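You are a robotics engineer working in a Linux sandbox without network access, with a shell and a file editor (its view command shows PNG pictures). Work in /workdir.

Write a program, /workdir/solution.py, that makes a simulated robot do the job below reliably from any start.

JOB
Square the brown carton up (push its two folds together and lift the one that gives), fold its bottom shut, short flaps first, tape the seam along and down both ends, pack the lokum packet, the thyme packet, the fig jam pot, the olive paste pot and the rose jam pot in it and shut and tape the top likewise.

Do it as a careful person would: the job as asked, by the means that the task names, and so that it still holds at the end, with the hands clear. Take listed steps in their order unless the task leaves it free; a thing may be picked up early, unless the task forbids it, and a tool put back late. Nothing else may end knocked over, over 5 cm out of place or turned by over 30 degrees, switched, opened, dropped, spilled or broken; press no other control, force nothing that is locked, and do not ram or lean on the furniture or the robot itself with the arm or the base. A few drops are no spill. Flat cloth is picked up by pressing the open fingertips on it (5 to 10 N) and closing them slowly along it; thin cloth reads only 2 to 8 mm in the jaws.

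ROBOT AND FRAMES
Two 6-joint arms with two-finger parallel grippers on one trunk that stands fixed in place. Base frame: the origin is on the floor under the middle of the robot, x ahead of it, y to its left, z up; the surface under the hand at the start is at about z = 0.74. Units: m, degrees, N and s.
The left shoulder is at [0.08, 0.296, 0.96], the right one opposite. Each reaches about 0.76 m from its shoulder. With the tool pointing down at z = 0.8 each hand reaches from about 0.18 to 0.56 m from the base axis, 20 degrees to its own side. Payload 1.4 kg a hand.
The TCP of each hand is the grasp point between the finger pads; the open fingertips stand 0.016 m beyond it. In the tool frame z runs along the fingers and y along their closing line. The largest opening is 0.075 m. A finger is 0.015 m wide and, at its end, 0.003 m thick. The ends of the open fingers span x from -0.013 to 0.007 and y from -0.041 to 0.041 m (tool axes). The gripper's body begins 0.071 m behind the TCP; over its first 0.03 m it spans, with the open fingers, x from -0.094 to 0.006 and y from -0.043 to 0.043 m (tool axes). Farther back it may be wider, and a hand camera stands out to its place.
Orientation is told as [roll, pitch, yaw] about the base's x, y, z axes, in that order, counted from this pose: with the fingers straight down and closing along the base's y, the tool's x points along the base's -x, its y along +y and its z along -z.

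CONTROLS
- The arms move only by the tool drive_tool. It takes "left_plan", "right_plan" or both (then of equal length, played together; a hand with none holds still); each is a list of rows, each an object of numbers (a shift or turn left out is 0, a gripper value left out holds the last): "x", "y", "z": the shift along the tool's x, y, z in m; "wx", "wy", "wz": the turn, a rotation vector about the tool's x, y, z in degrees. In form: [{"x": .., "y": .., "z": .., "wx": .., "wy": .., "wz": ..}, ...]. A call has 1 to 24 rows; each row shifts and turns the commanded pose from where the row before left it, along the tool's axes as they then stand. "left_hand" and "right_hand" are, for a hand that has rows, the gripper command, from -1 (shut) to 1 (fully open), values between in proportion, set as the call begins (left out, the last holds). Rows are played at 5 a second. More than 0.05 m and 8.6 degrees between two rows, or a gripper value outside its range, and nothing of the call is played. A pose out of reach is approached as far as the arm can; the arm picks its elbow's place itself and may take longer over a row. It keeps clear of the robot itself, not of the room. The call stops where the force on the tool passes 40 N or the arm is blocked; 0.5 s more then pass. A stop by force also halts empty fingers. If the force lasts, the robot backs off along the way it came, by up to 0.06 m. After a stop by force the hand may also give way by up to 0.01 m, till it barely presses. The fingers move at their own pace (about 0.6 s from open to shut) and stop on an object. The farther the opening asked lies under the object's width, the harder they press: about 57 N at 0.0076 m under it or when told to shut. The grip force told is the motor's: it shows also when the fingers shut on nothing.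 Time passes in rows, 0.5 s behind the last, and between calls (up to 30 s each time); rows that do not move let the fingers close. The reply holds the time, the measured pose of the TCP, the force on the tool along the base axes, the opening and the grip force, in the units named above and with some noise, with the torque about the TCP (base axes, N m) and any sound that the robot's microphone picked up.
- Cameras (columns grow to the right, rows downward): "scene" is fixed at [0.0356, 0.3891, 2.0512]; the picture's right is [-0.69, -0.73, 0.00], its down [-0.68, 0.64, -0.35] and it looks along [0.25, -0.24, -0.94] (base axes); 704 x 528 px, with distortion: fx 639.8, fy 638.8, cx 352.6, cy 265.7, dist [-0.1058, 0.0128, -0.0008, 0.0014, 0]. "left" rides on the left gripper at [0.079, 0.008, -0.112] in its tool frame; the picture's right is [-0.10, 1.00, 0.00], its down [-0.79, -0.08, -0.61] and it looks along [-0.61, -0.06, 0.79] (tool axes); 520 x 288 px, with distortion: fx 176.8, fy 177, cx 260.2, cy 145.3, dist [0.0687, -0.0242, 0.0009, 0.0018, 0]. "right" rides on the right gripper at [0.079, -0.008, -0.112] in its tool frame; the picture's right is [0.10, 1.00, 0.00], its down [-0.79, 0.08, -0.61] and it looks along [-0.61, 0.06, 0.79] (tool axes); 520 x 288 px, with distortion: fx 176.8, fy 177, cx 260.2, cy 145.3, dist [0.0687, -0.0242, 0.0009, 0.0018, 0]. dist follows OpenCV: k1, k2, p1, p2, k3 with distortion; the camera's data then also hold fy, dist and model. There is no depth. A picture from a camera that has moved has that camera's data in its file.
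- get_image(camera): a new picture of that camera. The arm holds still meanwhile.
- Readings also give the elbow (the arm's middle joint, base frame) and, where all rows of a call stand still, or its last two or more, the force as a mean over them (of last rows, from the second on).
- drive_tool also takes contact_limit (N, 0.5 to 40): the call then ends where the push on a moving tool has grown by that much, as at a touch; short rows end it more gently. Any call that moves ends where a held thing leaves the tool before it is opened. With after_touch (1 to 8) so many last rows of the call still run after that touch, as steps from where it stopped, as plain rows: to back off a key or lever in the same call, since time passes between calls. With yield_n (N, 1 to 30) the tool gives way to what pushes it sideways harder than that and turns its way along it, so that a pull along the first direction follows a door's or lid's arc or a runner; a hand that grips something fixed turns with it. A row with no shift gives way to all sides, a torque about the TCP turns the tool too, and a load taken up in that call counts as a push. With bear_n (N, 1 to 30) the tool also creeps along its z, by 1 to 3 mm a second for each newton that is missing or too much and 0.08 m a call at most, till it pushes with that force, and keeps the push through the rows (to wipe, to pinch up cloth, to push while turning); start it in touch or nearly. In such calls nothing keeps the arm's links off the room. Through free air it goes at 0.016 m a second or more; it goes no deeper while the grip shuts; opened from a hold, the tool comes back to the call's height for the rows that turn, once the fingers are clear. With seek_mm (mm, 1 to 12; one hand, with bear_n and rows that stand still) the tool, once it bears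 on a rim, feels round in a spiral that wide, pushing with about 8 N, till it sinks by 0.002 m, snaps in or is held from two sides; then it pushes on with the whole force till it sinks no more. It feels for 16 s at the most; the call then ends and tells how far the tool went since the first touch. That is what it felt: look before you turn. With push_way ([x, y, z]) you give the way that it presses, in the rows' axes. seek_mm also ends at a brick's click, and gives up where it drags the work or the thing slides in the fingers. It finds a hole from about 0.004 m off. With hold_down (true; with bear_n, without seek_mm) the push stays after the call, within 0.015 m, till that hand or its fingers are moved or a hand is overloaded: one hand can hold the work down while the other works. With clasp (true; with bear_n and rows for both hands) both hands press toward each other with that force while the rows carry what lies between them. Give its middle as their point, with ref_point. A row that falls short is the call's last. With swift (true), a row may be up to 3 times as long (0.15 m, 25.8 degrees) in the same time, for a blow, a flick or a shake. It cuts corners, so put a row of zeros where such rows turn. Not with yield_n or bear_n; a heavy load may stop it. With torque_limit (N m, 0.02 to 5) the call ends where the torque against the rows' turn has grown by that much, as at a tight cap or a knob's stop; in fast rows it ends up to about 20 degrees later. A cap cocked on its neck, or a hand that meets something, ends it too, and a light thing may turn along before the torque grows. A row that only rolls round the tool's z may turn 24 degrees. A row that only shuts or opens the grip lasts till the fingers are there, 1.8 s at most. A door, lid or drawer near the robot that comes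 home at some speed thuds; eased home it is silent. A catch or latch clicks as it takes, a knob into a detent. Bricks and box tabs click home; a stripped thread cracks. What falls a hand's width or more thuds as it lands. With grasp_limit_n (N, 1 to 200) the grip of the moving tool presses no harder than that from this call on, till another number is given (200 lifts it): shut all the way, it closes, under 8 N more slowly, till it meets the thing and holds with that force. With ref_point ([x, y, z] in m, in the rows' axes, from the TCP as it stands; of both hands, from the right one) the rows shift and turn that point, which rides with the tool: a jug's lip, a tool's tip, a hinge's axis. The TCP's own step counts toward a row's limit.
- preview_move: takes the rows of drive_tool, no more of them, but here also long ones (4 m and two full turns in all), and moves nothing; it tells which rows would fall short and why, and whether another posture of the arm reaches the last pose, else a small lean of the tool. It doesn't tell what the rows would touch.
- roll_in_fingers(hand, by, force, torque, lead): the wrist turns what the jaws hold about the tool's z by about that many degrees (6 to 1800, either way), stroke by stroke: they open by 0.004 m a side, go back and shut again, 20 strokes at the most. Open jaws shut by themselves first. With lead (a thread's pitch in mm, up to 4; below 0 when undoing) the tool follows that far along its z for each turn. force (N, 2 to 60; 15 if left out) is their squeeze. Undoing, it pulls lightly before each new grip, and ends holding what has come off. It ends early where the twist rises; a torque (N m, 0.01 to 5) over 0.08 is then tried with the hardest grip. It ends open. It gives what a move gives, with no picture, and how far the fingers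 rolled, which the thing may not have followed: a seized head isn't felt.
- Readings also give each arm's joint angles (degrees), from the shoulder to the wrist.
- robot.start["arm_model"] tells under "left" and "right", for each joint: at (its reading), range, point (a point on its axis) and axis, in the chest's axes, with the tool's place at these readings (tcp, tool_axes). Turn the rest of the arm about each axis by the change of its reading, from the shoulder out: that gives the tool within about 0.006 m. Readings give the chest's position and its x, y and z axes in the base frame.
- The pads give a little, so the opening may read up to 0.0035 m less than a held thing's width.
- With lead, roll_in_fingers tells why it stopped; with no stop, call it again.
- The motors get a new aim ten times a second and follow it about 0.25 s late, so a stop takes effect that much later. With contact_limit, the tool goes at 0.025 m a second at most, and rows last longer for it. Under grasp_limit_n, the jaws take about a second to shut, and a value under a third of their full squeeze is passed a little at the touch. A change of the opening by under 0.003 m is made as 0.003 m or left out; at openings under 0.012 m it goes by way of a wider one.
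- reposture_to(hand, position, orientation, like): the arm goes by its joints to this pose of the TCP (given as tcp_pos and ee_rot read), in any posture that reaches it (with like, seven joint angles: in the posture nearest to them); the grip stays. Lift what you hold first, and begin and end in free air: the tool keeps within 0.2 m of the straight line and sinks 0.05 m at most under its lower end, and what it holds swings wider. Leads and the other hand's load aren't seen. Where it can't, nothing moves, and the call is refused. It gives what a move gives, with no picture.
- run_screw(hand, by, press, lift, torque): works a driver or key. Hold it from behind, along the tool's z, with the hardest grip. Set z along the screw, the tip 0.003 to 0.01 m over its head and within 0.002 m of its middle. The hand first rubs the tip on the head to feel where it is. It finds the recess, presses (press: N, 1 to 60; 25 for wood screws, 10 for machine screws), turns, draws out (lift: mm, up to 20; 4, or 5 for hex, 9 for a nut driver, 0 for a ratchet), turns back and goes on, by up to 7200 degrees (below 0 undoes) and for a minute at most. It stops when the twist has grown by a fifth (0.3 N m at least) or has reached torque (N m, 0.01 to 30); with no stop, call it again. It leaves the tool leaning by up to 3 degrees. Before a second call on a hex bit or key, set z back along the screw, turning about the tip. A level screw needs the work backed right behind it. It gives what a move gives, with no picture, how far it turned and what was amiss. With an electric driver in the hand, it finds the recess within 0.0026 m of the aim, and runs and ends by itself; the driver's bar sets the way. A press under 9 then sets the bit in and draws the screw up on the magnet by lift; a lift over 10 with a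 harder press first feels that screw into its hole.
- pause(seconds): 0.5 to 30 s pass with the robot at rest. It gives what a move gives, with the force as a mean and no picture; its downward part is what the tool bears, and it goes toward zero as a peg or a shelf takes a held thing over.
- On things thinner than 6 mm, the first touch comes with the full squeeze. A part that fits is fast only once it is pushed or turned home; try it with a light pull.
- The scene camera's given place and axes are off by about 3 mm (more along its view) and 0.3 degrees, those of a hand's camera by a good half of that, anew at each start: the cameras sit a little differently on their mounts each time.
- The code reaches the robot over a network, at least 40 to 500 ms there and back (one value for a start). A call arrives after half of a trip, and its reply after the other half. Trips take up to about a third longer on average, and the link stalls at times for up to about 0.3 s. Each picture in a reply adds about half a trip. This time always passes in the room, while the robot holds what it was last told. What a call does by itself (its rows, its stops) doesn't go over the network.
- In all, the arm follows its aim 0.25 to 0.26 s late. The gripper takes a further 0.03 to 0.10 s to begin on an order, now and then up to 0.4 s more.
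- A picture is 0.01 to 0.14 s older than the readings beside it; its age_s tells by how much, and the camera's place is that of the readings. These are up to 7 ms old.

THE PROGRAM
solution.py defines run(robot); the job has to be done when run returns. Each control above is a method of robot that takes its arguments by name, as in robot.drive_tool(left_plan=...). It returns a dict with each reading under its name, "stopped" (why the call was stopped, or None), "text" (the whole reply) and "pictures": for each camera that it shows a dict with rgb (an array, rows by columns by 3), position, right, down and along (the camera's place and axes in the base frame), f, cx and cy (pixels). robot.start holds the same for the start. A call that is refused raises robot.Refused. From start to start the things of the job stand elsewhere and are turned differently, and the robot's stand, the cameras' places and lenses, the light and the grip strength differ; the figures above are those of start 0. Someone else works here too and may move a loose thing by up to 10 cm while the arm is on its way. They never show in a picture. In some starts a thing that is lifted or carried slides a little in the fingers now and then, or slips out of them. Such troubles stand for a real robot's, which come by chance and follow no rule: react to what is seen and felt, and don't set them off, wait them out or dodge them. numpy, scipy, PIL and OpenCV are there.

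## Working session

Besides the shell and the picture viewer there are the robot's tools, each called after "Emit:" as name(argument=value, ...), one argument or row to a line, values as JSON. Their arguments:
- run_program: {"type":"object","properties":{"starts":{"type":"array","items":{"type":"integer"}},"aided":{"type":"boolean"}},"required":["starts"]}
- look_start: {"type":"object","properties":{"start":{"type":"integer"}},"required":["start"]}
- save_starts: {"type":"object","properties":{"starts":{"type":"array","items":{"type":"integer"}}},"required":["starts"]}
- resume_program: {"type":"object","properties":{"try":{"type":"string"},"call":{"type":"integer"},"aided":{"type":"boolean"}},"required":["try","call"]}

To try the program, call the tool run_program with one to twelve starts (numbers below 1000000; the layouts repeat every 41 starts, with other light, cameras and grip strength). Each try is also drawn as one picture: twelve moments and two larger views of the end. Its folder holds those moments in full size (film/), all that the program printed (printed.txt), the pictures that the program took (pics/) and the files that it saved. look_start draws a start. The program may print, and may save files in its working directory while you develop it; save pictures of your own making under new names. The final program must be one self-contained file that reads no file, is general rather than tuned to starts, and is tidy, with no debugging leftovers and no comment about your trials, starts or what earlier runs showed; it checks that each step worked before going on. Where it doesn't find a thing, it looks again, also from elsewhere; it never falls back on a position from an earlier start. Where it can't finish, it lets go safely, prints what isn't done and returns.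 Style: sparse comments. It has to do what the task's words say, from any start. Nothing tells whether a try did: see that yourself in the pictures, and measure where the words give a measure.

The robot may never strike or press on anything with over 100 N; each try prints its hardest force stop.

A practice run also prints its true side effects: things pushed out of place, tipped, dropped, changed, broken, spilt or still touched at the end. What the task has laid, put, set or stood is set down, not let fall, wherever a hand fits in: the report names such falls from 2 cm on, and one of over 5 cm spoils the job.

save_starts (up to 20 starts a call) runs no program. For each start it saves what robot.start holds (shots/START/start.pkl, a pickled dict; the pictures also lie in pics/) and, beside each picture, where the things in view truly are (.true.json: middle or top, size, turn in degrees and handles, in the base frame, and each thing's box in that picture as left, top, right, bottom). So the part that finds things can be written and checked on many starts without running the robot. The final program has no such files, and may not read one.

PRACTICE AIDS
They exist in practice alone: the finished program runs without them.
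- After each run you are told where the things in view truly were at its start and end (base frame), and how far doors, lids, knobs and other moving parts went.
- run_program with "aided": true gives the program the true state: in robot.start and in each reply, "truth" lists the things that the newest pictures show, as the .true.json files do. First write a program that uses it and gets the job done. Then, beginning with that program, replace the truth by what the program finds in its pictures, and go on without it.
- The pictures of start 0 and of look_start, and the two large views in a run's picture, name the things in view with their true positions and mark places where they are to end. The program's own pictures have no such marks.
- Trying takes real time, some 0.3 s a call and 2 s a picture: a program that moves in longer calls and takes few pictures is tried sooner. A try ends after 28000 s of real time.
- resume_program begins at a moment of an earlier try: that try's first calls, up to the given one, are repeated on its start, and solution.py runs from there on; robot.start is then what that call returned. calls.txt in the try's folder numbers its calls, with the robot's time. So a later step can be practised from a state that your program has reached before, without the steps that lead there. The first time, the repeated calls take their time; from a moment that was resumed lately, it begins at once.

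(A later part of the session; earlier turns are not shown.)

```bash
cd /workdir; cat eyes.py; grep -n "def " steps.py
```

```text
from sight import *

# ---------------------------------------------------------------- the cameras, and finding the arms' errors

SCENE_SPREAD = V(0.3, 0.3, 0.3, 0.003, 0.003, 0.004)


def given_pose(picture):
    R = np.column_stack([picture['right'], picture['down'], picture['along']])
    return Pose(picture['position'], Rotation.from_matrix(R).as_matrix())


class Eyes:
    def __init__(self, rig):
        self.rig = rig
        pictures = rig.robot.start['pictures']
        self.mounts = {hand: arm.said.inv() @ given_pose(pictures[hand]) for hand, arm in rig.arms.items()}
        self.scene, self.scene_errors = given_pose(pictures['scene']), np.zeros(6)
        self.wood = {camera: V(4.1, 0.55, -0.02) for camera in pictures}

    def mount(self, hand):
        errors = self.rig.arms[hand].errors
        return self.mounts[hand] @ Pose(errors[14:], turn(errors[11:14]))

    def place(self, camera, joints):
        if camera == 'scene':
            return self.scene @ Pose(self.scene_errors[3:], turn(self.scene_errors[:3]))
        arm = self.rig.arms[camera]
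        return arm.forward(joints + arm.errors[:6]) @ self.mount(camera)

    def view(self, camera, picture=None):
        picture = picture or self.rig.robot.get_image(camera=camera)['pictures'][camera]
        arms = self.rig.arms
        joints = None if camera == 'scene' else arms[camera].joints - arms[camera].errors[:6]
        balls = np.vstack([arm_balls(arm, arm.joints, hand_balls(arm.width)) for arm in arms.values()])
        view = View(camera, picture, self.place(camera, joints), balls, self.wood)
        view.joints = joints
        return view

    def learn_wood(self, views):
        points = GRID[70:150:2, 100:350:2] + TABLE * Z
        for camera in self.wood:
            tone = np.vstack([lookup(view.tone, view.project(points)).reshape(-1, 3) for view in views if view.camera == camera])
            tone = tone[(abs(tone[:, 1] - 0.55) < 0.17) & (abs(tone[:, 2] + 0.02) < 0.06) & (tone[:, 0] > 3.3)]
            for width in (0.04, 0.03):
                if len(tone) > 50:
                    self.wood[camera] = np.median(tone[abs(tone[:, 2] - self.wood[camera][2]) < width], axis=0)
        for view in views:
            view.kept.clear()

    def set_errors(self, x, views):
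        self.rig.left.calibrate(x[:17])
        self.rig.right.calibrate(x[17:34])
        self.scene_errors = x[34:40]
        for view in views:
            view.pose = self.place(view.camera, view.joints)

    def calibrate(self, views, matches, widths, flat=None):
        """Makes the views agree on the room's features and, if given, on the flat carton's edges."""
        spread = np.r_[ARM_SPREAD, ARM_SPREAD, SCENE_SPREAD, 0.02, 0.02, 5]
        x = np.r_[self.rig.left.errors, self.rig.right.errors, self.scene_errors, np.zeros(3)]
        first, second, rays_a, rays_b = matches
        for width in widths:
            poses, moves = [view.pose for view in views], np.zeros((len(views), 6, len(x)))
            for k, step in enumerate(np.diag(spread)[:40]):
                self.set_errors(x + 0.01 * step, views)
                for n, (view, pose) in enumerate(zip(views, poses)):
                    spin = view.pose.R @ pose.R.T
                    moves[n, :, k] = 100 * np.r_[spin[2, 1], spin[0, 2], spin[1, 0], view.pose.p - pose.p]
            self.set_errors(x, views)
            R, p = np.array([pose.R for pose in poses]), np.array([pose.p for pose in poses])
            a, b = np.einsum('nij,nj->ni', R[first], rays_a), np.einsum('nij,nj->ni', R[second], rays_b)
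            t = p[second] - p[first]
            ta, tb, ab = np.cross(t, a), np.cross(t, b), np.cross(a, b)
            size = np.sqrt((ta ** 2 + tb ** 2).sum(1, keepdims=True)) + 1e-9
            miss = (ab * t).sum(1, keepdims=True) / size
            shift = ab - miss / size * (np.cross(a, ta) + np.cross(b, tb))
            on_a = np.hstack([np.cross(a, -tb - miss / size * np.cross(ta, t)), -shift]) / size
            on_b = np.hstack([np.cross(b, ta - miss / size * np.cross(tb, t)), shift]) / size
            weight = (np.linalg.norm(t, axis=1, keepdims=True) > 0.03) / (1 + (miss / width) ** 2) / max(0.008, width)
            J = [weight * (np.einsum('ni,nik->nk', on_a, moves[first]) + np.einsum('ni,nik->nk', on_b, moves[second]))]
            want = [-(weight * miss)[:, 0]]
            if flat is not None:
                model = Boxes(flat_carton(flat + x[40:]).plates())
                for n, view in enumerate(views):
                    if terms := edge_terms(view, model, width / 3):
                        points, slope = model.place(*terms[:2]), terms[2]
                        rows = -np.hstack([np.cross(points - view.pose.p, slope), slope]) @ moves[n]
                        spin = np.radians(np.cross(points - model.p.mean(0), slope)[:, 2])
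                        rows[:, 40:] = np.column_stack([slope[:, :2], spin]) * spread[40:]
                        J, want = J + [rows], want + [terms[3]]
            J, want = np.vstack(J), np.concatenate(want)
            x = x + spread * np.linalg.solve(J.T @ J + np.eye(len(x)), J.T @ want - x / spread)
            self.set_errors(x, views)
        return np.mean(np.abs(miss) < 0.006)


def match_features(views):
    sift = cv2.SIFT_create(contrastThreshold=0.015, enable_precise_upscale=True)
    found, matches = [], []
    for view in views:
        keys, marks = sift.detectAndCompute(cv2.cvtColor(view.rgb, cv2.COLOR_RGB2GRAY), np.uint8(view.free))
        found.append((view.rays([key.pt for key in keys]), np.sqrt(marks / marks.sum(1, keepdims=True))) if len(keys) > 9 else None)
    for i, j in zip(*np.triu_indices(len(views), 1)):
        if found[i] and found[j]:
            likeness = found[i][1] @ found[j][1].T
            best, top = likeness.argmax(1), np.partition(likeness, -2, axis=1)[:, -2:]
            sure = np.flatnonzero((likeness.argmax(0)[best] == np.arange(len(best))) & (1 - top[:, 1] < 0.55 * (1 - top[:, 0])))
            if len(sure) >= 6:
                matches += [(i, j, found[i][0][k], found[j][0][best[k]]) for k in sure]
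    return [np.array(column) for column in zip(*matches)]


def flat_carton(x):
    return Carton('lying', [*x, 2, 0, 0, 0, 0])


def find_flat(views):
    """x, y and yaw of the flat carton, or None."""
    x, score = search([(chart(views, 'card', 0.008), lambda u, v: patch(u, v, 0.12, 0.17, 0.02))], range(0, 180, 5))
    if score < 0.3:
        return None
    x = climb(lambda x: overlap(views, [('card', [on_table(*x) @ (CORNERS * V(0.12, 0.17, 0.004) + 0.004 * Z)])])[0], x, (0.004, 0.004, 2), 2)[0]

    def slots(x):
        lines = on_table(*x) @ np.array([[[s * u, v + 0.03, 0.01] for s in (-1, 1) for u in np.linspace(0.06, 0.11, 8)]
                                        for v in np.linspace(-0.012, 0.012, 17)])
        depth = [np.nanmean(np.where(lookup(view.free, uv) > 0.99, lookup(view.tone, uv)[..., 0], np.nan), axis=1)
                 for view in views for uv in [view.project(lines)] if (lookup(view.free, uv) > 0.99).mean(1).min() > 0.3]
        return sum(np.median(light) - light.min() for light in depth)

    x = max(x, x - V(0, 0, 180), key=slots)
    return fit_edges(views, lambda x: flat_carton(x).plates(), x, V(0.01, 0.01, 3))
5:def finger_at(point, R, width):
10:def flap_push(hinge, tool, angle, force=0, gap=0, radius=0.058, along=0, way=1):
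16:def flap_grip(carton, along, lean, flip):
22:def gun_at(frame, y, z, lean, tilt=0):
41:    def pin(self):
43:        def at(x, z):
48:        def height():
70:    def open_flat(self):
72:        def under(y, z):
75:        def lift(angle, force):
93:    def stand_up(self):
95:        def at(frame, point, pitch, width=0):
99:        def hook(pitch, raised=0, width=0.05, shift=(-0.05, 0, -0.008)):
124:    def square_up(self):
136:    def flap_aims(self, goal, grip):
140:    def take_flap(self, hand, grips, goal=None):
152:    def leave_flap(self, hand):
158:    def lead(self, hand, grip, goal):
164:    def is_at(self, place, slack=1):
168:    def shift(self, goal, slack=1):
170:        def handy(choice):
186:    def fold_short(self, hand):
188:        def push(angle, force=0, gap=0):
212:    def bend_long(self, wall, most, lean, dwell):
214:        def at(angle, force=0, out=0):
236:    def fold_back_flap(self):
238:        def push(angle, force=0, gap=0):
242:        def hold(up, force=0, aside=0):
266:    def press_back_flap(self):
268:        def press(angle, force=0, up=0):
278:    def fold_bottom_shorts(self):
292:    def fold_longs(self):
308:    def take_gun(self):
310:        def aims(_):
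314:        def handy(place):
337:    def check_hold(self):
346:    def hold_flaps(self):
348:        def press(angle, force):
359:    def run_tape(self):
361:        def roll(y, z, lean, ahead=0, down=0, tilt=0):
364:        def roller():
367:        def unrolls(stop, force):
373:        def hold(force, up=0, out=0):
441:    def check_tape(self):
456:    def tape(self):
475:    def drag_shut(self, goal):
480:    def nudge(self, goal):
482:        def contact(wall, offset):
485:        def change(wall, offset, length):
490:        def aims(wall, offset, length, option):
494:        def tool(azimuth, lean, roll):
497:        def hands(wall, offset, length):
526:    def tip_over(self, force, askew):
528:        def pivot(hand, option, y, z, gap=0, force=0):
533:        def aims(hand, option, stages=1):
536:        def both(*way, **options):
540:        def space():
566:    def turn_over(self):
573:    def splay(self):
575:        def push(hand, angle, force=0, gap=0):
589:    def make_ready(self):
599:    def picks(self, name, skip):
601:        def aims(option):
608:    def retrieve(self, name):
610:        def footprint(place):
613:        def tipping_places(tip):
641:    def pack_good(self, name):
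642:        def put(x, y, z, lean):
676:    def fold_top_shorts(self):
677:        def push(hand, angle, force=0, gap=0):
696:    def put_back(self):
711:    def let_go(self):
730:    def recover(self):
740:    def do(self, step):
754:    def note(self, *words):
758:def run(robot):
```

```bash
cd /workdir; sed -n 300,773p steps.py
```

```text
        if self.carton.stance == 'sealed' or self.carton.flaps['front'] > 15:
            self.press_back_flap()
            self.bend_long('front', 82, 43, 12)
            self.move('right', pose := self.right.aim.pose, pose + 0.07 * Z, speed=0.1)
            self.carton = self.carton.but(back=53)
        else:
            self.bend_long('front', 82, 43, 12)

    def take_gun(self):
        """Turns the lying gun so that the hand can take it the way that it tapes, and lifts it."""
        def aims(_):
            pose = lying_gun(self.places['tape gun']) @ TAPING_GRIP
            return [pose + 0.07 * Z, pose]

        def handy(place):
            poses = [lying_gun(place) @ grip + z * Z for grip in (TAPING_GRIP, gun_grip(-0.08, 25, -1)) for z in (0, 0.07)]
            return min(map(self.right.room, poses)) > 12

        for _ in range(3):
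            if min(map(self.right.room, aims(0))) < 5:
                goal = next(filter(handy, self.spots('tape gun', range(-30, 91, 10))), None)
                if goal is None:
                    raise Trouble('there is no room to turn the tape gun')
                self.slide_gun(goal)
            self.travel('right', aims(0)[0], 0.06)
            self.locate('tape gun', 'right')
            if min(map(self.right.room, aims(0))) < 5 or aims(0)[0].gap(self.right.aim.pose)[0] > 0.02:
                continue
            self.reach('right', aims(0)[0])
            self.reach('right', aims(0)[1], speed=0.08)
            if 0.018 < self.rig.jaws('right', 0, 200) < 0.027:
                self.right.load = (4.5, TAPING_GRIP.inv() @ V(0.02, -0.005, 0))
                return self.lift('right', 'tape gun', placed(TAPING_GRIP.inv(), GUN_BALLS), 0.1)
            self.rig.jaws('right', 0.06)
            self.move('right', aims(0)[0])
        raise Trouble('the tape gun is not to be taken')

    def check_hold(self):
        """The gun has to sit in the fingers as it was taken."""
        tool = self.right.pose
        seat = tool.inv() @ find_held_gun(self.views('right'), tool @ TAPING_GRIP.inv())
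        self.note('seat', *(TAPING_GRIP @ seat @ ROLLER - ROLLER))
        if np.linalg.norm(TAPING_GRIP @ seat @ ROLLER - ROLLER) > 0.02:
            self.held['right'] = placed(seat, GUN_BALLS)
            raise Slipped('the tape gun has slid in the fingers')

    def hold_flaps(self):
        """Presses both long flaps down with the open left hand."""
        def press(angle, force):
            point = V(0, 0.05, self.carton.rim + CARD + 0.031 * cosd(angle) / sind(angle))
            return Aim(self.carton.frame @ tip_at(point, leaning(-90, 35)), -force * Z)

        self.approach('left', [0], lambda _: [press(45, 0).pose + 0.03 * Z], 0.075, lambda: self.see('scene', 'left'))
        self.move('left', press(45, 0), press(55, 2), press(70, 8), press(88, 14), speed=0.06, wait=1)
        self.carton = self.carton.but(front=89, back=89, near=90, far=90)
        with suppress(Trouble):
            self.see('scene', 'left')
        self.carton, self.or_else = self.carton.but(front=90, back=90), [self.carton.but(front=45, back=53)]

    def run_tape(self):
        """Up the far wall, along the seam and down the near wall, where the blade cuts."""
        def roll(y, z, lean, ahead=0, down=0, tilt=0):
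            return Aim(gun_at(frame, y, z, lean, tilt) @ TAPING_GRIP, frame.R @ V(0, ahead, -down), TAPING_GRIP.inv() @ ROLLER)

        def roller():
            return frame.inv() @ self.right.pose @ TAPING_GRIP.inv() @ ROLLER

        def unrolls(stop, force):
            """Rolls on to a place on the seam. Whether tape is heard to come off the reel."""
            y, lean = ((-0.055, 15), (-0.02, 28), (0.02, 42), (0.055, 55), (0.08, 62))[stop]
            self.follow(0.05, 1.5, right=[roll(y, roller()[2], lean, 0, force)])
            return re.search(r'heard:.*\brip', self.rig.reply['text'])

        def hold(force, up=0, out=0):
            return Aim(frame @ tip_at(V(out, -0.025, top + up), leaning(-150, 52)), force * frame.R @ V(0, 0.2, -1))

        frame, top = self.carton.frame, self.carton.rim + CARD
        level = top + 0.007
        self.travel('right', roll(-0.14, level + 0.02, -5))
        self.check_hold()
        self.move('right', roll(-0.14, level + 0.02, -5), roll(-0.14, level - 0.07, -8), speed=0.08)
        self.move('right', roll(-0.118, level - 0.07, -8), roll(-0.118, level - 0.07, -8, 5), speed=0.04, wait=1)
        wall = roller()[1]
        self.note('gun wall', level - top, wall)
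        if abs(wall + 0.115) > 0.022:
            raise Trouble('the roller does not find the far wall')
        self.follow(right=[roll(wall, level - depth, -6, 5) for depth in (0.06, 0.042, 0.03, 0.025)])
        wall = roller()[1]
        self.move('right', roll(wall, level - 0.025, -6), speed=0.04)
        for _ in range(3):
            self.move('right', roll(wall - 0.004, level - 0.02, -5), roll(wall - 0.002, level + 0.004, -5), speed=0.04)
            for _ in range(4):
                self.follow(drag=1, right=[roll(wall + 0.023, level + 0.004, -5)])
                if roller()[1] > wall + 0.02:
                    break
            self.follow(drag=2, right=[roll(wall + 0.028, level, -5, 0, 5.5)])
            if roller()[2] > level - 0.008:
                break
        else:
            raise Trouble('the roller does not get over the edge')
        self.follow(drag=2, right=[roll(wall + 0.042, level, 5, 0, 7), roll(wall + 0.06, level + 0.002, 15, 0, 7.5)])
        self.note('gun top')
        pose = self.left.aim.pose
        self.move('left', pose, pose + frame.R @ V(0, 0.02, 0.022))
        self.move('left', frame @ tip_at(V(0.12, 0.07, top + 0.06), leaning(-120, 55)), grip={'left': 0})
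        for stop, force in enumerate((8, 8, 7.5, 6.5), 1):
            if not unrolls(stop, force):
                for again in (stop - 1, max(stop - 2, 0), stop - 1, stop):
                    unrolls(again, 10)
        self.move('left', hold(0, 0.04, 0.06), hold(0, 0.025, 0.015), hold(0, 0.008))
        if not any(self.move('left', hold(0), hold(force), speed=0.05) for force in (14, 11, 8)):
            raise Trouble('the left hand cannot hold the carton')
        self.note('gun end')
        level = roller()[2]
        for y in np.arange(0.086, 0.14, 0.008):
            self.follow(drag=1.5, right=[roll(y, level, 65, 0, 4.8)])
            if roller()[2] < level - 0.012:
                break
        y, tilt = wall + 0.232, np.interp(frame.p[0], (0.39, 0.42), (7, 4))
        for depth in np.arange(0.024, 0.06, 0.006):
            self.follow(drag=2.5, right=[roll(y + 0.005, level - depth, 66, tilt=tilt)])
            if roller()[2] < level - 0.025:
                break
        for depth in (0.03, 0.036, 0.042, 0.048):
            self.follow(drag=1.5, right=[roll(y, level - depth, 66, -2.5, tilt=tilt)])
            if roller()[2] < level - 0.027:
                break
        self.follow(drag=1.5, right=[roll(y, level - depth - 0.002, 66, -5.5, tilt=tilt)])
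        y = roller()[1]
        if y < wall + 0.205 or roller()[2] > level - 0.012:
            raise Trouble('the roller does not find the near wall')
        self.follow(drag=2.5, right=[roll(y, level - depth, 71 - 180 * depth, -6, tilt=tilt + 60 * depth) for depth in (0.042, 0.054, 0.066)])
        self.note('gun down')
        self.follow(right=[roll(roller()[1], level - 0.066, lean, -4, tilt=tilt + 4) for lean in (48, 33)])
        y = roller()[1]
        self.move('left', hold(9))
        self.move('right', roll(y, level - 0.06, 50, -2, tilt=tilt + 1), roll(y + 0.006, level - 0.055, 55, tilt=tilt), speed=0.05)
        self.move('left', hold(0), hold(0, 0.025, 0.015), hold(0, 0.04, 0.05))
        self.park('left')
        self.move('right', roll(y + 0.02, level - 0.04, 47, tilt=tilt), roll(y + 0.028, level + 0.02, 42), speed=0.08)

    def check_tape(self):
        """Whether the tape lies along the seam and down both ends. It shows badly in glare, so there are several looks."""
        for part, hand in (('top', 'left'), ('near', 'left'), ('far', 'right')):
            patches = tape_patches(self.carton, part)
            points = np.vstack([patch @ (0.035 * CORNERS * V(1, 0.4, 0)) for patch in patches])
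            seen, before = [[tape_contrast(view, patch) for patch in patches] for view in self.views('scene')], []
            while np.max(seen, 0).min() < 0.08 and len(before) < 3:
                self.watch(hand, points, 0.26, before, patches[0].R[:, 2])
                seen += [[tape_contrast(view, patch) for patch in patches] for view in self.views(hand)]
                before.append(self.camera_place(hand))
            self.note('tape', part, np.round(seen, 2).tolist())
            if ((np.max(seen, 0) < 0.08) & ((np.array(seen) >= 0).sum(0) > 1)).any():
                return False
        return True

    def tape(self):
        if self.carton.flaps['front'] > 75 and self.check_tape():
            return
        spot = self.tape_spots[self.carton.stance]
        if self.carton.flaps['front'] < 75:
            self.shift(spot, 2.3)
        elif not self.is_at(spot, 2.3):
            self.nudge(spot)
        self.take_gun()
        self.hold_flaps()
        if not self.is_at(spot, 4):
            raise Trouble('the carton is not in its place for taping')
        self.run_tape()
        self.put_down('right')
        self.park('right')
        self.look_over()
        if self.carton.flaps['front'] < 75 or not self.check_tape():
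            raise Trouble('the tape does not lie right')

    def drag_shut(self, goal):
        self.park('left')
        behind = self.carton.frame.R.T @ unit((self.carton.place - goal) * V(1, 1, 0))
        self.drag(goal, self.carton.rim + CARD, [0.025 * behind[:2]], (WIDE / 2, LONG / 2))

    def nudge(self, goal):
        """Brings the shut carton to a place by pushes on its walls, off their middle to turn it."""
        def contact(wall, offset):
            return rz(wall) @ V(-CARD, 0, 0) + rz(wall) @ V(-1, offset, 0) * V(WIDE, LONG, 0) / 2

        def change(wall, offset, length):
            lever = np.cross(Z, contact(wall, offset)) / 0.085
            slide = length * np.linalg.solve(np.eye(3) + np.outer(lever, lever), rz(wall)[:, 0])
            return self.carton.frame.R @ slide + np.degrees(lever @ slide / 0.085) * Z

        def aims(wall, offset, length, option):
            spot = self.carton.frame @ Pose(contact(wall, offset) + (self.carton.rim - 0.018) * Z, rz(wall))
            return [spot @ tip_at(V(x, 0, z), tool(*option)) for x, z in ((-0.022, 0.045), (-0.022, 0), (length - 0.005, 0))]

        def tool(azimuth, lean, roll):
            return leaning(azimuth, lean) @ rz(roll)

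        def hands(wall, offset, length):
            return [hand for hand in SIDE if self.choose(hand, options, partial(aims, wall, offset, length), 0, space, ample=1)]

        edge, space = Space([(Pose((0.1, 0, -0.08)), V(0.1, 0.2, 0.1))]), self.space(skip=['carton'])
        options = [option for option in product((0, -40, 40, -75, 75), (10, 25, 40), range(0, 360, 45))
                   if edge.clearance(placed(tip_at(-0.005 * X, tool(*option)), hand_balls(0))).min() > -0.008]
        pushes = list(product(range(0, 360, 90), (0, -0.4, 0.4, -0.8, 0.8), (0.008, 0.016, 0.028, 0.045)))
        if np.hypot(*(goal - self.carton.place)[:2]) > 0.05:
            self.drag_shut(goal)
        for attempt in range(12):
            if self.is_at(goal, 1.1 + 0.1 * attempt):
                return
            changes = np.array([change(*push) for push in pushes])
            left = (goal - self.carton.place - changes) / V(0.01, 0.01, 2.5)
            then = np.linalg.norm(left[:, None] - changes / V(0.01, 0.01, 2.5), axis=2).min(1)
            ranked = [pushes[k] for k in np.argsort(np.minimum(np.linalg.norm(left, axis=1), then + 0.6) + 0.2 * np.linalg.norm(left, axis=1))]
            push, hand = next(((push, hand) for push in ranked[:30] for hand in hands(*push)), (None, None))
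            if push is None:
                break
            self.park(OTHER[hand])
            way = aims(*push, self.approach(hand, options, partial(aims, *push), 0, lambda: self.see('scene', hand), cost=lambda option: 0.1 * abs(option[0])))
            self.reach(hand, way[1])
            self.move(hand, Aim(way[2], 0.6 * unit(way[2].p - way[1].p)), speed=0.04, wait=1)
            self.move(hand, *[pose + way[2].p - way[1].p - 0.02 * unit(way[2].p - way[1].p) for pose in way[1::-1]], speed=0.08)
            self.carton = self.carton.but(self.carton.place + change(*push))
            self.note('nudge', hand, push, self.carton.place.round(3))
            self.see('scene', hand)
        raise Trouble('the carton does not get to its place')

    def tip_over(self, force, askew):
        """Lifts the carton between two fingertips beside its centre of weight, so that it swings a quarter turn. They grip only when nearly level."""
        def pivot(hand, option, y, z, gap=0, force=0):
            side, point = SIDE[hand], V(0, 0, 0.016)
            pose = tip_at(V(side * (WIDE / 2 + CARD + gap), y, z), leaning(90 + 90 * side + option[0], 78) @ rz(option[1]), point)
            return Aim(self.carton.frame @ pose, -side * force * self.carton.frame.R[:, 0], point)

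        def aims(hand, option, stages=1):
            return [pivot(hand, option, *at) for y, z, top in grips[:stages] for at in ((y, z, 0.025), (y, z), (y - 0.02, top), (y - 0.02, 0.103, 0.025))]

        def both(*way, **options):
            self.rig.move(**{hand: [pivot(hand, chosen[hand], *at) for at in way] for hand in SIDE}, **options)
            self.note('tips', way[-1])

        def space():
            return self.space(skip=['carton'], more=[(self.carton.frame @ Pose((0, 0, 0.15)), V(WIDE / 2 - 0.002, LONG / 2 + 0.05, 0.16))])

        first = self.carton.stance == 'open'
        grips = [(0.04, 0.115, 0.2), (0.07, 0.1035, 0.172)] if first else [(0.057, 0.1035, 0.172)]
        (y, z, top), chosen, options = grips[0], {}, list(product((0, 5, 10, 15, 20), (0, -15, 15)))
        square = [option for option in options if option[0] <= askew]
        if first and not all(self.choose(hand, square, partial(aims, hand, stages=2), 0, space()) for hand in SIDE):
            self.nudge(self.turn_spot)
            self.park('left')
            self.park('right')
        for hand in SIDE:
            chosen[hand] = self.approach(hand, options, partial(aims, hand), 0, lambda: self.see('scene', hand), space=space(),
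                                         cost=lambda option: 0.25 * abs(option[0] - 5) + 0.1 * abs(option[1]), ample=10)
        self.note('chosen', chosen)
        for hand in SIDE:
            self.reach(hand, pivot(hand, chosen[hand], y, z, 0.012).pose)
        both((y, z, 0.002), (y, z, 0, force), speed=0.04, wait=1)
        both((y - 0.01, z + 0.04, 0, force), (y - 0.02, top, 0, force), speed=0.06, wait=10)
        both((y - 0.02, top - 0.05, 0, force), (y - 0.02, 0.103, 0, force), speed=0.05)
        both((y - 0.02, 0.103), (y - 0.02, 0.106, 0.025), speed=0.05)
        ends = (('tipped', 0.013), ('open', -0.02), ('sealed', 0.06)) if first else (('sealed', 0.037), ('tipped', -0.02))
        self.carton, *self.or_else = [Carton(stance, [*place_of(self.carton.frame @ Pose(along * Y))[:2], self.carton.place[2],
                                                      *((93, 0, 0, 0, 0) if stance == 'sealed' else (87, 90, 90, 90, 90))]) for stance, along in ends]
        self.see()

    def turn_over(self):
        for attempt, force in enumerate((5, 5, 4, 6, 3.5, 5)):
            if self.carton.stance != 'sealed':
                self.tip_over(force, 5 if attempt else 15)
        if self.carton.stance != 'sealed':
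            raise Trouble('the carton does not turn over')

    def splay(self):
        """Bends the short flaps outward, to make room for the hand."""
        def push(hand, angle, force=0, gap=0):
            azimuth, leans = ((-90, (17, 3)), (-30, (np.interp(self.pack_spot[0], (0.37, 0.395), (12, 18)), 25)))[hand == 'right']
            tool = self.carton.frame.R @ leaning(azimuth, np.interp(-angle, (0, 70), leans))
            return flap_push(self.carton.hinge(SHORT[hand]), tool, angle, force, gap, np.interp(-angle, (0, 40), (0.054, 0.048)), way=-1)

        for hand in SIDE:
            self.approach(hand, [0], lambda _: [push(hand, 0, 0, 0.012).pose + 0.04 * Z], 0, lambda: self.see('scene', hand))
        self.rig.move(**{hand: [push(hand, 0, 0, 0.012).pose + 0.04 * Z, push(hand, 0, 0, 0.012), push(hand, 0)] for hand in SIDE}, speed=0.07)
        self.sweep({hand: partial(push, hand) for hand in SIDE}, range(-10, -71, -15), lambda angle: np.interp(-angle, (0, 20, 70), (0, 3, 4.5)), 7)
        self.robot.pause(seconds=6)
        self.rig.move(**{hand: [push(hand, -55), push(hand, -25), push(hand, -25).pose + 0.05 * Z] for hand in SIDE}, speed=0.1)
        self.carton = self.carton.but(near=-39, far=-39)
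        self.see(loose=['near', 'far'])

    def make_ready(self):
        """Has the carton stand wide open where the left hand reaches into it."""
        for _ in range(4):
            wide = max(self.carton.flaps['near'], self.carton.flaps['far']) < -22
            self.shift(self.pack_spot, 1 + 0.8 * wide)
            if wide:
                return self.park('right')
            self.splay()
        raise Trouble('the short flaps do not stay out of the way')

    def picks(self, name, skip):
        """The ways to pick a good for packing, as `choose` takes them."""
        def aims(option):
            pose = good_grip(name, self.places[name], *option)
            return [back(pose, 0.06), pose, pose + 0.06 * Z]

        return dict(hand='left', options=good_grips(name, self.places[name]), aims=aims, width=2 * GOODS[name][1][1] + 0.024,
                    space=self.space('left', (*skip, 'tray')), cost=lambda option: 0.3 * abs(option[1] - SLOTS[name][2]))

    def retrieve(self, name):
        """Stands a fallen good upright where it can be picked; the carton is moved aside for that. One that is stuck in the carton stays there."""
        def footprint(place):
            return box_balls(on_table(*place) + 0.01 * Z, V(0.035, 0.035, 0.001), 0.012)

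        def tipping_places(tip):
            places = [V(*self.pack_spot[:2], 0) + shift for shift in product((0, 0.04, -0.03), (0.08, 0.04, 0.12, 0), range(0, 360, 30))]
            clear = self.space(skip=('table', name))
            return [place for place in places if clear.clearance(footprint(place)).min() > 0 and self.choose(**self.regrip(name, [place], tip, place))][:16]

        for _ in range(7):
            self.look_for(name)
            lie, self.lost[name] = self.lies[name], 0.12
            in_the_way = Space(self.carton.but(self.pack_spot).plates()).clearance(footprint(self.places[name])).min() < 0.01
            if lie == UPRIGHT and (name in self.on_tray() or not in_the_way and self.choose(**self.picks(name, GOODS))):
                return
            if (abs(self.carton.frame.inv() @ V(*self.places[name][:2], TABLE)) < (WIDE / 2, LONG / 2, 1)).all():
                if not self.carry(name, [self.homes[name]]):
                    del self.places[name]
                    return
            elif not self.is_at(aside := self.pack_spot - 0.16 * Y, 3):
                self.shift(aside, 2.5)
                self.park('right')
            elif lie == UPRIGHT:
                if not self.carry(name, [self.homes[name]]):
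                    return
            else:
                tip = 55 if lie[1] else 84
                goals = tipping_places(tip)
                if not (self.carry(name, goals, tip) or self.carry(name, goals)):
                    break
        raise Trouble(f'the fallen {name} is not to be set upright')

    def pack_good(self, name):
        def put(x, y, z, lean):
            return self.carton.frame @ tip_at(V(x, y, z + 2 * half[2] - 0.011), ry(-400 * x) @ leaning(-90, lean), HOLD)

        _, half, is_round = GOODS[name]
        across, along, lean = SLOTS[name]
        along -= 0.018 * (not is_round)
        if name in self.lost and name in self.places:
            self.retrieve(name)
        if name not in self.places:
            return
        self.make_ready()
        self.lost[name] = 0.12
        self.homes.setdefault(name, self.places[name])
        if self.choose(**self.picks(name, GOODS)) is None and name in self.on_tray():
            self.find_goods(self.places['tray'], self.on_tray())
            self.clear_tray()
        how = self.picks(name, [name] if self.choose(**self.picks(name, [name])) else GOODS)
        self.take_good(name, *how['aims'](self.approach(look=lambda: self.locate(name, 'left'), **how))[:2])
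        self.travel('left', put(0, -0.03, 0.195, 25))
        self.see('scene', 'left')
        if not self.is_at(self.pack_spot, 3.5):
            raise Trouble('the carton is not in its place for packing')
        way = [put(0, -0.03, 0.195, 25), put(0, np.clip(along, -0.04, 0), 0.12, max(lean, 15)), put(0.8 * across, along, 0.062, lean)]
        self.move('left', *way, speed=0.08)
        self.reach('left', way[-1], 0.003)
        self.move('left', put(across, along, 0.02, lean), Aim(put(across, along, 0.013, lean), -Z), speed=0.05, wait=1)
        self.note('put', name)
        if (self.left.tip - self.left.aim.pose @ TIP)[2] > 0.016:
            raise Trouble(f'the {name} does not get to the floor of the carton')
        self.unload('left')
        self.rig.jaws('left', self.left.width + 0.012)
        self.move('left', *way[::-1], speed=0.12)
        self.note('left', name)

    def fold_top_shorts(self):
        def push(hand, angle, force=0, gap=0):
            lean = np.interp(angle, (-20, 40, 100, 145), (0, 38, 38, 30))
            tool = leaning(-90, lean) if hand == 'left' else ry(-np.interp(self.pack_spot[0], (0.37, 0.395), (12, 23))) @ rx(lean) @ leaning(55, 0)
            return flap_push(self.carton.hinge(SHORT[hand]), self.carton.frame.R @ tool, angle if hand == 'left' else min(angle, 122), force, gap, 0.053)

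        start = min(self.carton.flaps['near'], self.carton.flaps['far'])
        for hand in SIDE:
            self.approach(hand, [0], lambda _: [push(hand, start, 0, 0.018)], 0, lambda: self.see('scene', hand))
        self.rig.move(**{hand: [push(hand, start, 0, 0.018), push(hand, start)] for hand in SIDE}, speed=0.06)
        self.sweep({hand: partial(push, hand) for hand in SIDE}, [*np.arange(start + 12, 135, 18), 142, 150],
                   lambda angle: np.interp(angle - start, (0, 20, 130), (0, 3, 4.5)), 7)
        self.robot.pause(seconds=12)
        self.rig.move(**{hand: [*(push(hand, angle) for angle in (130, 110, 90)), push(hand, 60, 0, 0.01),
                                push(hand, 60, 0, 0.01).pose + 0.04 * Z + 0.02 * SIDE[hand] * self.carton.frame.R[:, 1]] for hand in SIDE}, speed=0.1)
        self.carton = self.carton.but(near=90, far=72)
        self.see(loose=['near', 'far'])
        if min(self.carton.flaps['near'], self.carton.flaps['far']) < 55:
            raise Trouble('the short flaps do not stay folded')

    def put_back(self):
        self.slide_gun(self.homes['tape gun'])
        if 'tray' in self.homes:
            home = Space([(on_table(*self.homes['tray']), BULK['tray'])])
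            for shift in np.arange(0, 0.3, 0.02):
                goal = self.carton.place - shift * Y
                if home.clearance(box_balls(on_table(*goal), V(WIDE / 2, LONG / 2, 0.001), 0.012)).min() > 0.015:
                    break
            if shift:
                self.drag_shut(goal)
            self.park('right')
            self.slide_tray(self.homes['tray'])
        for hand in SIDE:
            self.park(hand)

    def let_go(self):
        """Eases off, puts down what the hands carry and takes them clear."""
        for hand, arm in self.arms.items():
            if hand in self.taken and not (arm.grips and arm.width > 0.5 * arm.carries):
                name, place, _ = self.taken[hand]
                self.places[name] = V(*(place + arm.tip)[:2] / 2, place[2])
                self.lost[self.unload(hand)] = 0.15 + np.hypot(*(place - arm.tip)[:2]) / 2
            arm.rebase()
            self.move(hand, arm.aim.pose, wait=1)
            if hand in self.taken:
                continue
            if arm.grips:
                self.rig.jaws(hand, arm.width + 0.022)
            self.move(hand, back(arm.aim.pose, 0.04) + 0.04 * Z, speed=0.08)
        for hand in sorted(SIDE, key=self.taken.__contains__):
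            if hand in self.taken:
                self.put_down(hand)
            self.park(hand)

    def recover(self):
        self.let_go()
        if 'unknown' not in self.things:
            self.look_over(() if min(self.carton.flaps.values()) > 85 else ('angle', *WALLS))
            if 'tape gun' in self.lost:
                self.watch('right', ring(V(*self.places['tape gun'][:2], TABLE), 0.7 * self.lost['tape gun'], 0.03), 0.35)
                self.locate('tape gun', 'right', radius=self.lost['tape gun'])
                del self.lost['tape gun']
            self.park('left')

    def do(self, step):
        """Does a step; after a mishap it lets go, looks at how things stand and goes on from there."""
        mishaps = 0
        while True:
            try:
                if mishaps:
                    self.recover()
                return step()
            except MISHAPS + (self.robot.Refused,) as trouble:
                self.note('trouble', trouble)
                mishaps += 0.4 if isinstance(trouble, Slipped) else 1
                if mishaps >= 4:
                    raise Trouble(trouble) from trouble

    def note(self, *words):
        pass


def run(robot):
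    job = Job(robot)
    steps = [(job.look_round, 'finding the things'), (job.clear_tray, 'making room'), (job.square_up, 'squaring the carton up'),
             (job.fold_bottom_shorts, 'the short bottom flaps'), (job.fold_longs, 'the long bottom flaps'), (job.tape, 'taping the bottom'),
             (job.turn_over, 'turning the carton over'), *((partial(job.pack_good, name), f'packing the {name}') for name in SLOTS),
             (job.fold_top_shorts, 'the short top flaps'), (job.fold_longs, 'the long top flaps'), (job.tape, 'taping the top'),
             (job.put_back, 'putting the tape gun and the tray back')]
    for done, (step, _) in enumerate(steps):
        try:
            job.do(step)
        except Trouble as trouble:
            with suppress(*MISHAPS, robot.Refused):
                job.let_go()
            print(f'Stopped: {trouble}. Not done: ' + ', '.join(what for _, what in steps[done:]) + '.')
            return
    print('The carton is packed and taped.')
```

```bash
cd /workdir; sed -n '/^def chart/,/^def fit_edges/p' sight.py | head -110; cat devjob.py
```

```text
def chart(views, kind, height, screen=None, where=None):
    """The votes for a colour over the table, as seen at that height, and where it is asked for, past a screen of boxes."""
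    points = GRID + (TABLE + height) * Z
    votes, weights = 0, 1e-4
    for view in views:
        uv, way = view.project(points), view.pose.p - points
        far = np.linalg.norm(way, axis=-1)
        weight = (np.maximum(way[..., 2], 0) / far) ** 2 * np.minimum(view.f[0] / far / 500, 1) ** 2
        if screen:
            weight[where] *= ~screen.hide(view.pose.p, points[where])
        votes, weights = votes + weight * lookup(view.vote(kind), uv), weights + weight * lookup(view.free, uv)
    return np.float32(votes / (weights + 0.01))


def search(layers, yaws, allowed=1):
    """Where flat patterns fit their charts best. A layer is a chart and a function from x, y to weights."""
    x, y = np.meshgrid(*[np.arange(-62, 63) * CELL] * 2, indexing='ij')
    best = (-np.inf,)
    for yaw in yaws:
        total = 0
        for votes, pattern in layers:
            kernel = np.float32(pattern(x * cosd(yaw) + y * sind(yaw), y * cosd(yaw) - x * sind(yaw)))
            total = total + cv2.filter2D(votes, -1, kernel / np.abs(kernel).sum(), borderType=cv2.BORDER_CONSTANT)
        total = np.where(allowed, total / len(layers), -2)
        cell = np.unravel_index(total.argmax(), total.shape)
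        best = max(best, (total[cell], *GRID[cell][:2], yaw))
    return V(*best[1:]), best[0]


def patch(x, y, half_x, half_y, rim=0.0):
    """1 inside a rectangle, and as much in all below 0 on a rim round it."""
    inside = (abs(x) < half_x) & (abs(y) < half_y)
    around = (abs(x) < half_x + rim) & (abs(y) < half_y + rim) & ~inside
    return inside / inside.sum() - around / max(around.sum(), 1)


def spot(x, y, radius, rim):
    inside, around = np.hypot(x, y) < radius, abs(np.hypot(x, y) - radius - rim / 2) < rim / 2
    return inside / inside.sum() - around / around.sum()
from harness import *
import carton_old as O, inspect
def who(): return '/'.join(f.function for f in inspect.stack(0)[::-1] if f.filename.endswith(('steps.py','table.py')) and f.function[0]!='<')
def true_carton(job,pred,fresh=None):
    T={k[13:]:t for k,t in job.robot.truth.items() if k.startswith('brown carton') and (fresh is None or t['n']>=fresh)}
    c=job.old; pts={}
    for k,t in T.items():
        w=k.split()
        if not w: pts['front']=t['centre']
        elif w[-1]=='wall': pts[w[0]]=t['centre']; c.angle=180-t['now'] if w[0]=='back' else t['now']
        elif w[-1]=='flap': pts[w[0],w[1]]=t['centre']; c.flaps[w[0],w[1]]=t['now']
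    if len(pts)<3: return None
    P=O.Carton(Pose(),c.angle,c.flaps).plates(); A=np.array([P[k][0].p for k in pts]); B=np.array(list(pts.values()))
    R=Rotation.align_vectors(B-B.mean(0),A-A.mean(0))[0].as_matrix(); c.pose=Pose(B.mean(0)-R@A.mean(0),R); s=R[2,1]
    job.tilt=np.degrees(np.arccos(min(1,abs(s if abs(s)>.7 else R[2,2])))); job.high=c.pose.p[2]
    if abs(s)<.7 and abs(R[2,0])>.7:
        job.tilt=np.degrees(np.arccos(abs(R[2,0]))); return Carton('tipped',[*c.pose.p[:2],pred.place[2]+wrap(heading(R[:,1])-90-pred.place[2],180),c.angle,90,90,90,90])
    if abs(s)<.7: return Carton('lying',[*c.pose.p[:2],pred.place[2]+wrap(heading(R[:,1])-pred.place[2]),c.angle,0,0,0,0])
    end='top' if s>0 else 'bottom'
    new=Carton('sealed' if s>0 else 'open',[*c.pose.p[:2],pred.place[2]+wrap(heading(R[:,0])+90-pred.place[2],180),180-c.angle if s>0 else c.angle,0,0,0,0])
    P=c.plates(); return new.but(**{w:c.flaps[min(O.WALLS,key=lambda o:np.linalg.norm((P[o][0].p-new.hinge(w).p)[:2])),end] for w in WALLS})
def cs(c): return '-' if c is None else f"{c.stance[0]}{xyw(c.place)} {c.angle:.0f}"+('' if c.stance=='lying' else ' '+','.join(f'{a:.0f}' for a in c.flaps.values()))
def true_place(job,name):
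    t=job.robot.truth.get({'tray':'cream gift tray','tape gun':'red tape gun'}.get(name,name))
    return t and 'centre' in t and (V(*t['centre'][:2],t['yaw']),t['n'])
_choose=Worker.choose
def choose(s,hand,options,aims,width=0,space=None,**k):
    r=_choose(s,hand,options,aims,width,space,**k)
    if r is None and inspect.stack(0)[1].function=='approach':
        space=space or s.space(skip=['carton']); o=max(options,key=lambda o:s.margin(hand,aims(o),width,space)); out=[]
        for a in aims(o):
            c=space.clearance(s.balls(hand,pose_of(a),width)); c[FINGERTIPS]=9; out.append((round(s.arms[hand].room(pose_of(a))),mm(c.min()),int(c.argmin())))
        w=min(aims(o),key=lambda a:s.arms[hand].room(pose_of(a))); msg=f'choose {o} {out} {s.arms[hand].solve(pose_of(w)).round()}'; log(msg)
        if isinstance(s,Dry): print('  ',msg)
    return r
def cmd_gap(s):
    B={h:arm_balls(Arm(h),solve(h,a.sent)[0],hand_balls(a.width)) for h,a in s.arms.items()}
    L,R=B['left'],B['right']; d=np.linalg.norm(L[:,None,:3]-R[:,:3],axis=2)-L[:,None,3]-R[:,3]
    return (mm(d.min()),*map(int,np.unravel_index(d.argmin(),d.shape)))
Worker.choose=choose
SEED=0
class Dev(Job):
    crutch=False
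    def __init__(s,robot):
        super().__init__(robot); s.old=O.Carton(Pose())
    def see(s,*cameras,loose=()):
        pred=s.carton; n0=s.robot.n+1; views=s.views(*cameras); true=true_carton(s,pred,n0)
        found=find_carton(views,[pred,*s.or_else],loose); SEES.append(dict(ns=[v.n for v in views],pred=(pred.stance,pred.state),true=true and (true.stance,true.state),loose=loose,who=who(),or_else=[(c.stance,c.state) for c in s.or_else]))
        if found is None:
            log('see BAD none',who().split('/')[-1],cs(true),'pred',cs(pred))
            if not (s.crutch and true): raise Trouble('the carton is not as expected')
        s.carton,s.or_else=found or true,[]
        if true is None: return log('see',who().split('/')[-1],cs(s.carton),'no truth')
        d=s.carton.state-true.state; bad=np.hypot(*d[:2])>.012 or (abs(d[2:])*(np.minimum(s.carton.state,true.state)[2:]<V(999,999,999,78,999,78))>V(4,7,11,14,11,14)).any() or true.stance!=s.carton.stance
        log('see',who().split('/')[-1],cs(true),'err',mm(d[:2]),d[2:4].round(),'BAD '+cs(s.carton) if bad else '',f'tilt {s.tilt:.0f}' if s.tilt>3 else '')
        if bad and s.crutch:
            s.carton=true
    def look_over(s,*a):
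        super().look_over(*a); log('over',cs(s.carton),'true',cs(true_carton(s,s.carton,s.robot.n-1)))
    spy=()
    def move(s,hand,*aims,**k):
        r=super().move(hand,*aims,**k); f=inspect.stack(0)[1]
        if f.function in s.spy: s.views('scene'); log('spy',f.lineno,hand,cs(true_carton(s,s.carton,s.robot.n)),'tip',mm(s.carton.frame.inv()@s.arms[hand].tip))
        return r
    drops=()
    def take_good(s,name,*a):
        super().take_good(name,*a)
        if isinstance(s.drops,int) and s.drops: s.drops=tuple(np.random.default_rng(int(1e6*s.rear)).choice(['thy','lok','fig','ros','oli'],s.drops,False,[.14,.14,.24,.24,.24]))
        if name[:3] not in s.drops or name in s.__dict__.setdefault('dropped',[]): return
        s.dropped.append(name); rng=np.random.default_rng(int(1e4*s.front+1e6*s.rear)+len(s.dropped)+SEED); p0=s.left.aim.pose; space=s.space('left')
        for k in range(3000):
            p=p0.p+(V(*s.pack_spot[:2],0)-p0.p)*V(1,1,0)*rng.uniform(.0,.6)+V(*rng.normal(0,.02,2),rng.uniform(0,.08))
            a=rng.uniform(0,360); goal=Pose(p,turn(rng.uniform(45,100)*V(cosd(a),sind(a),0))@p0.R)
            if s.margin('left',[goal],.075,space)>12 and p[0]>s.front+.09: break
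        s.travel('left',goal); log('DROP',name,mm(p)); s.left.carries=0; s.rig.jaws('left',.075); s.robot.pause(seconds=2); s.left.carries=1
        raise Slipped('dropped on purpose')
    def recover(s):
        super().recover(); log('recovered')
    def approach(s,hand,options,*a,**k):
        r=super().approach(hand,options,*a,**k)
        if len(options)>1: log('opt',who().split('/')[-1],np.round(r,2).tolist())
        return r
    def locate(s,name,hand,*a,**k):
        super().locate(name,hand,*a,**k); t=true_place(s,name)
        if t:
            d=s.places[name]-t[0]; d[2]=0 if 'pot' in name else wrap(d[2],360 if 'gun' in name else 180); bad=np.hypot(*d[:2])>.015 or abs(d[2])>8
            log('loc',name[:5],xyw(t[0]),'err',xyw(d),'BAD' if bad else '','' if t[1]>=s.robot.n-1 else 'old')
            if bad and s.crutch and t[1]>=s.robot.n-1: s.places[name]=t[0]
        else: log('loc',name[:5],xyw(s.places[name]))
    def follow(s,speed=.04,drag=0,**ways):
        if not (len(s.held['right']) and 'right' in ways): return super().follow(speed,drag,**ways)
        for a in ways['right']:
            super().follow(speed,drag,right=[a]); F=s.carton.frame.inv()
            log('roll',mm(F@a.pose@a.at)[1:],mm(F@s.right.pose@a.at),mm(F.R@s.bias['right'])[1:],(F.R@s.right.aim.force).round(1)[1:],s.rig.reply['text'].count('rip')-s.rig.reply['text'].count('grip'))
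    def note(s,*w):
        if w[0]=='sweep':
            F=s.carton.frame.inv()
            return log('swp',w[1],*[f"{h[0]}{mm(F.R@(s.arms[h].tip-a.pose@TIP))}{(F.R@s.arms[h].aim.force).round().astype(int).tolist()}".replace(' ','') for h,a in w[2].items()],'gap',cmd_gap(s))
        if w[0]=='trouble':
            s.views('scene','left','right'); finish()
            return log('RETRY',w[1],'/'.join(f'{f.name}:{f.lineno}' for f in traceback.extract_tb(w[1].__traceback__)[1:]),s.carton and cs(true_carton(s,s.carton,s.robot.n-2)),[(k,mm(t['centre']),t.get('yaw'),t.get('tilt')) for k,t in s.robot.truth.items() if k.endswith(tuple(v[0] for v in s.taken.values())) and 'centre' in t])
        if w[0] in ('chosen','carry'): return log(*w)
        if w[0] in ('lie','refit'):
            t=s.robot.truth.get(w[1],{}); c=V(*t.get('centre',(0,0,0))); tr=f"true {mm(c)} tilt {t.get('tilt')} yaw {t.get('yaw')} {'' if t.get('n',0)>=s.robot.n-2 else 'old'}"
            if w[0]=='refit': return log('refit',xyw(s.places[w[1]]-c*V(1,1,0)),tr)
            return log('lie',w[1][:5],'spot',mm((w[2]-c)[:2]),w[3],xyw(w[4]-c*V(1,1,0)),np.round(w[5],2),tr)
        if w[0]=='tips':
            F=s.carton.frame.inv(); s.views('scene'); c=true_carton(s,s.carton,s.robot.n)
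            return log('tips',w[1],*[f"{h[0]}{mm(F@a.pose@a.aim.at)}{(F.R@a.felt).round(1).tolist()}".replace(' ','') for h,a in s.arms.items()],cs(c)[:18],round(s.tilt),mm(s.high-TABLE))
        w=[round(1000*float(x),1) if isinstance(x,float) else x for x in w]
        if w[0] in('put','left'):
            s.views('left'); t=s.robot.truth.get(w[1]); w+=[mm(s.carton.frame.inv()@t['centre']),t.get('tilt'),'tip',mm(s.carton.frame.inv()@s.left.pose@HOLD)] if t and 'centre' in t else []
        elif w[0].startswith('gun'):
            s.views('scene','right'); t=s.robot.truth.get('red tape gun'); F=s.carton.frame.inv(); G=s.right.pose@TAPING_GRIP.inv()
            w+=['roller',mm(F@G@ROLLER),'off',t and mm(F.R@(t['centre']-G.p)),cs(true_carton(s,s.carton,s.robot.n-1))]
        elif w[0] in('crease','hanging'):
            s.views('scene'); w+=[cs(true_carton(s,s.carton,s.robot.n)),round(s.tilt)]
        log('note',*w)
class Dry(Job):
    def __init__(s,robot):
        super().__init__(robot)
        for a in s.arms.values(): a.calibrate(np.r_[0,.5,0,3,0,-1,np.zeros(2),.008,np.zeros(8)]); a.restart()
    def see(s,*a,**k): pass
    def locate(s,*a,**k): pass
    def look_over(s,*a,**k): s.or_else=[]
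    def pin(s): super().pin(); return True
STEPS=['look_round','clear_tray','square_up','fold_bottom_shorts','fold_longs','tape','turn_over','pack','fold_top_shorts','fold_longs','tape','put_back']
def play(robot,last=11,cls=Dev):
    resume,first=None,0
    if robot.start['time']>1:
        def gap(f):
            j=pickle.load(open(f,'rb'))[0]
            return max(abs(j.arms[h].q-np.delete(robot.start[h+'_joint angles'],2)).max() for h in SIDE)
        f=min(sorted(glob.glob('/workdir/runs/0[5-9]*/state_[0-9]*.pkl')+glob.glob('/workdir/runs/[1-9]*/state_[0-9]*.pkl'))[::-1][:150],key=gap); assert gap(f)<1.5,(f,gap(f))
        k=f.split('state_')[1][:-4]; resume,first=(f.split('/')[-2],k),int(k)+1
    job=begin(robot,cls,resume); job.or_else=[]; job.taken={}; job.lost={}; job.lies={}
    if resume: job.plan_spots()
    job.robot.job=job
    if resume: VIEWS[:]=[None]*40
    def go():
        for k in range(first,last+1):
            if k==7:
                for name in SLOTS:
                    try: job.do(partial(job.pack_good,name))
                    except Trouble as e:
                        if not job.drops: raise
                        log('GAVE UP',name,e); job.do(job.recover)
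            else: job.do(getattr(job,STEPS[k]))
            if k==0:
                for sh,v in zip(SHOTS,VIEWS): sh['pose']=v.pose
                VIEWS[:]=[None]*40; v=None
                log('front',mm(job.front),'rear',mm(job.rear),'flat',xyw(job.carton.place),cs(true_carton(job,job.carton)))
            if cls is Dev: checkpoint(job,k)
            finish()
    guarded(go)
```

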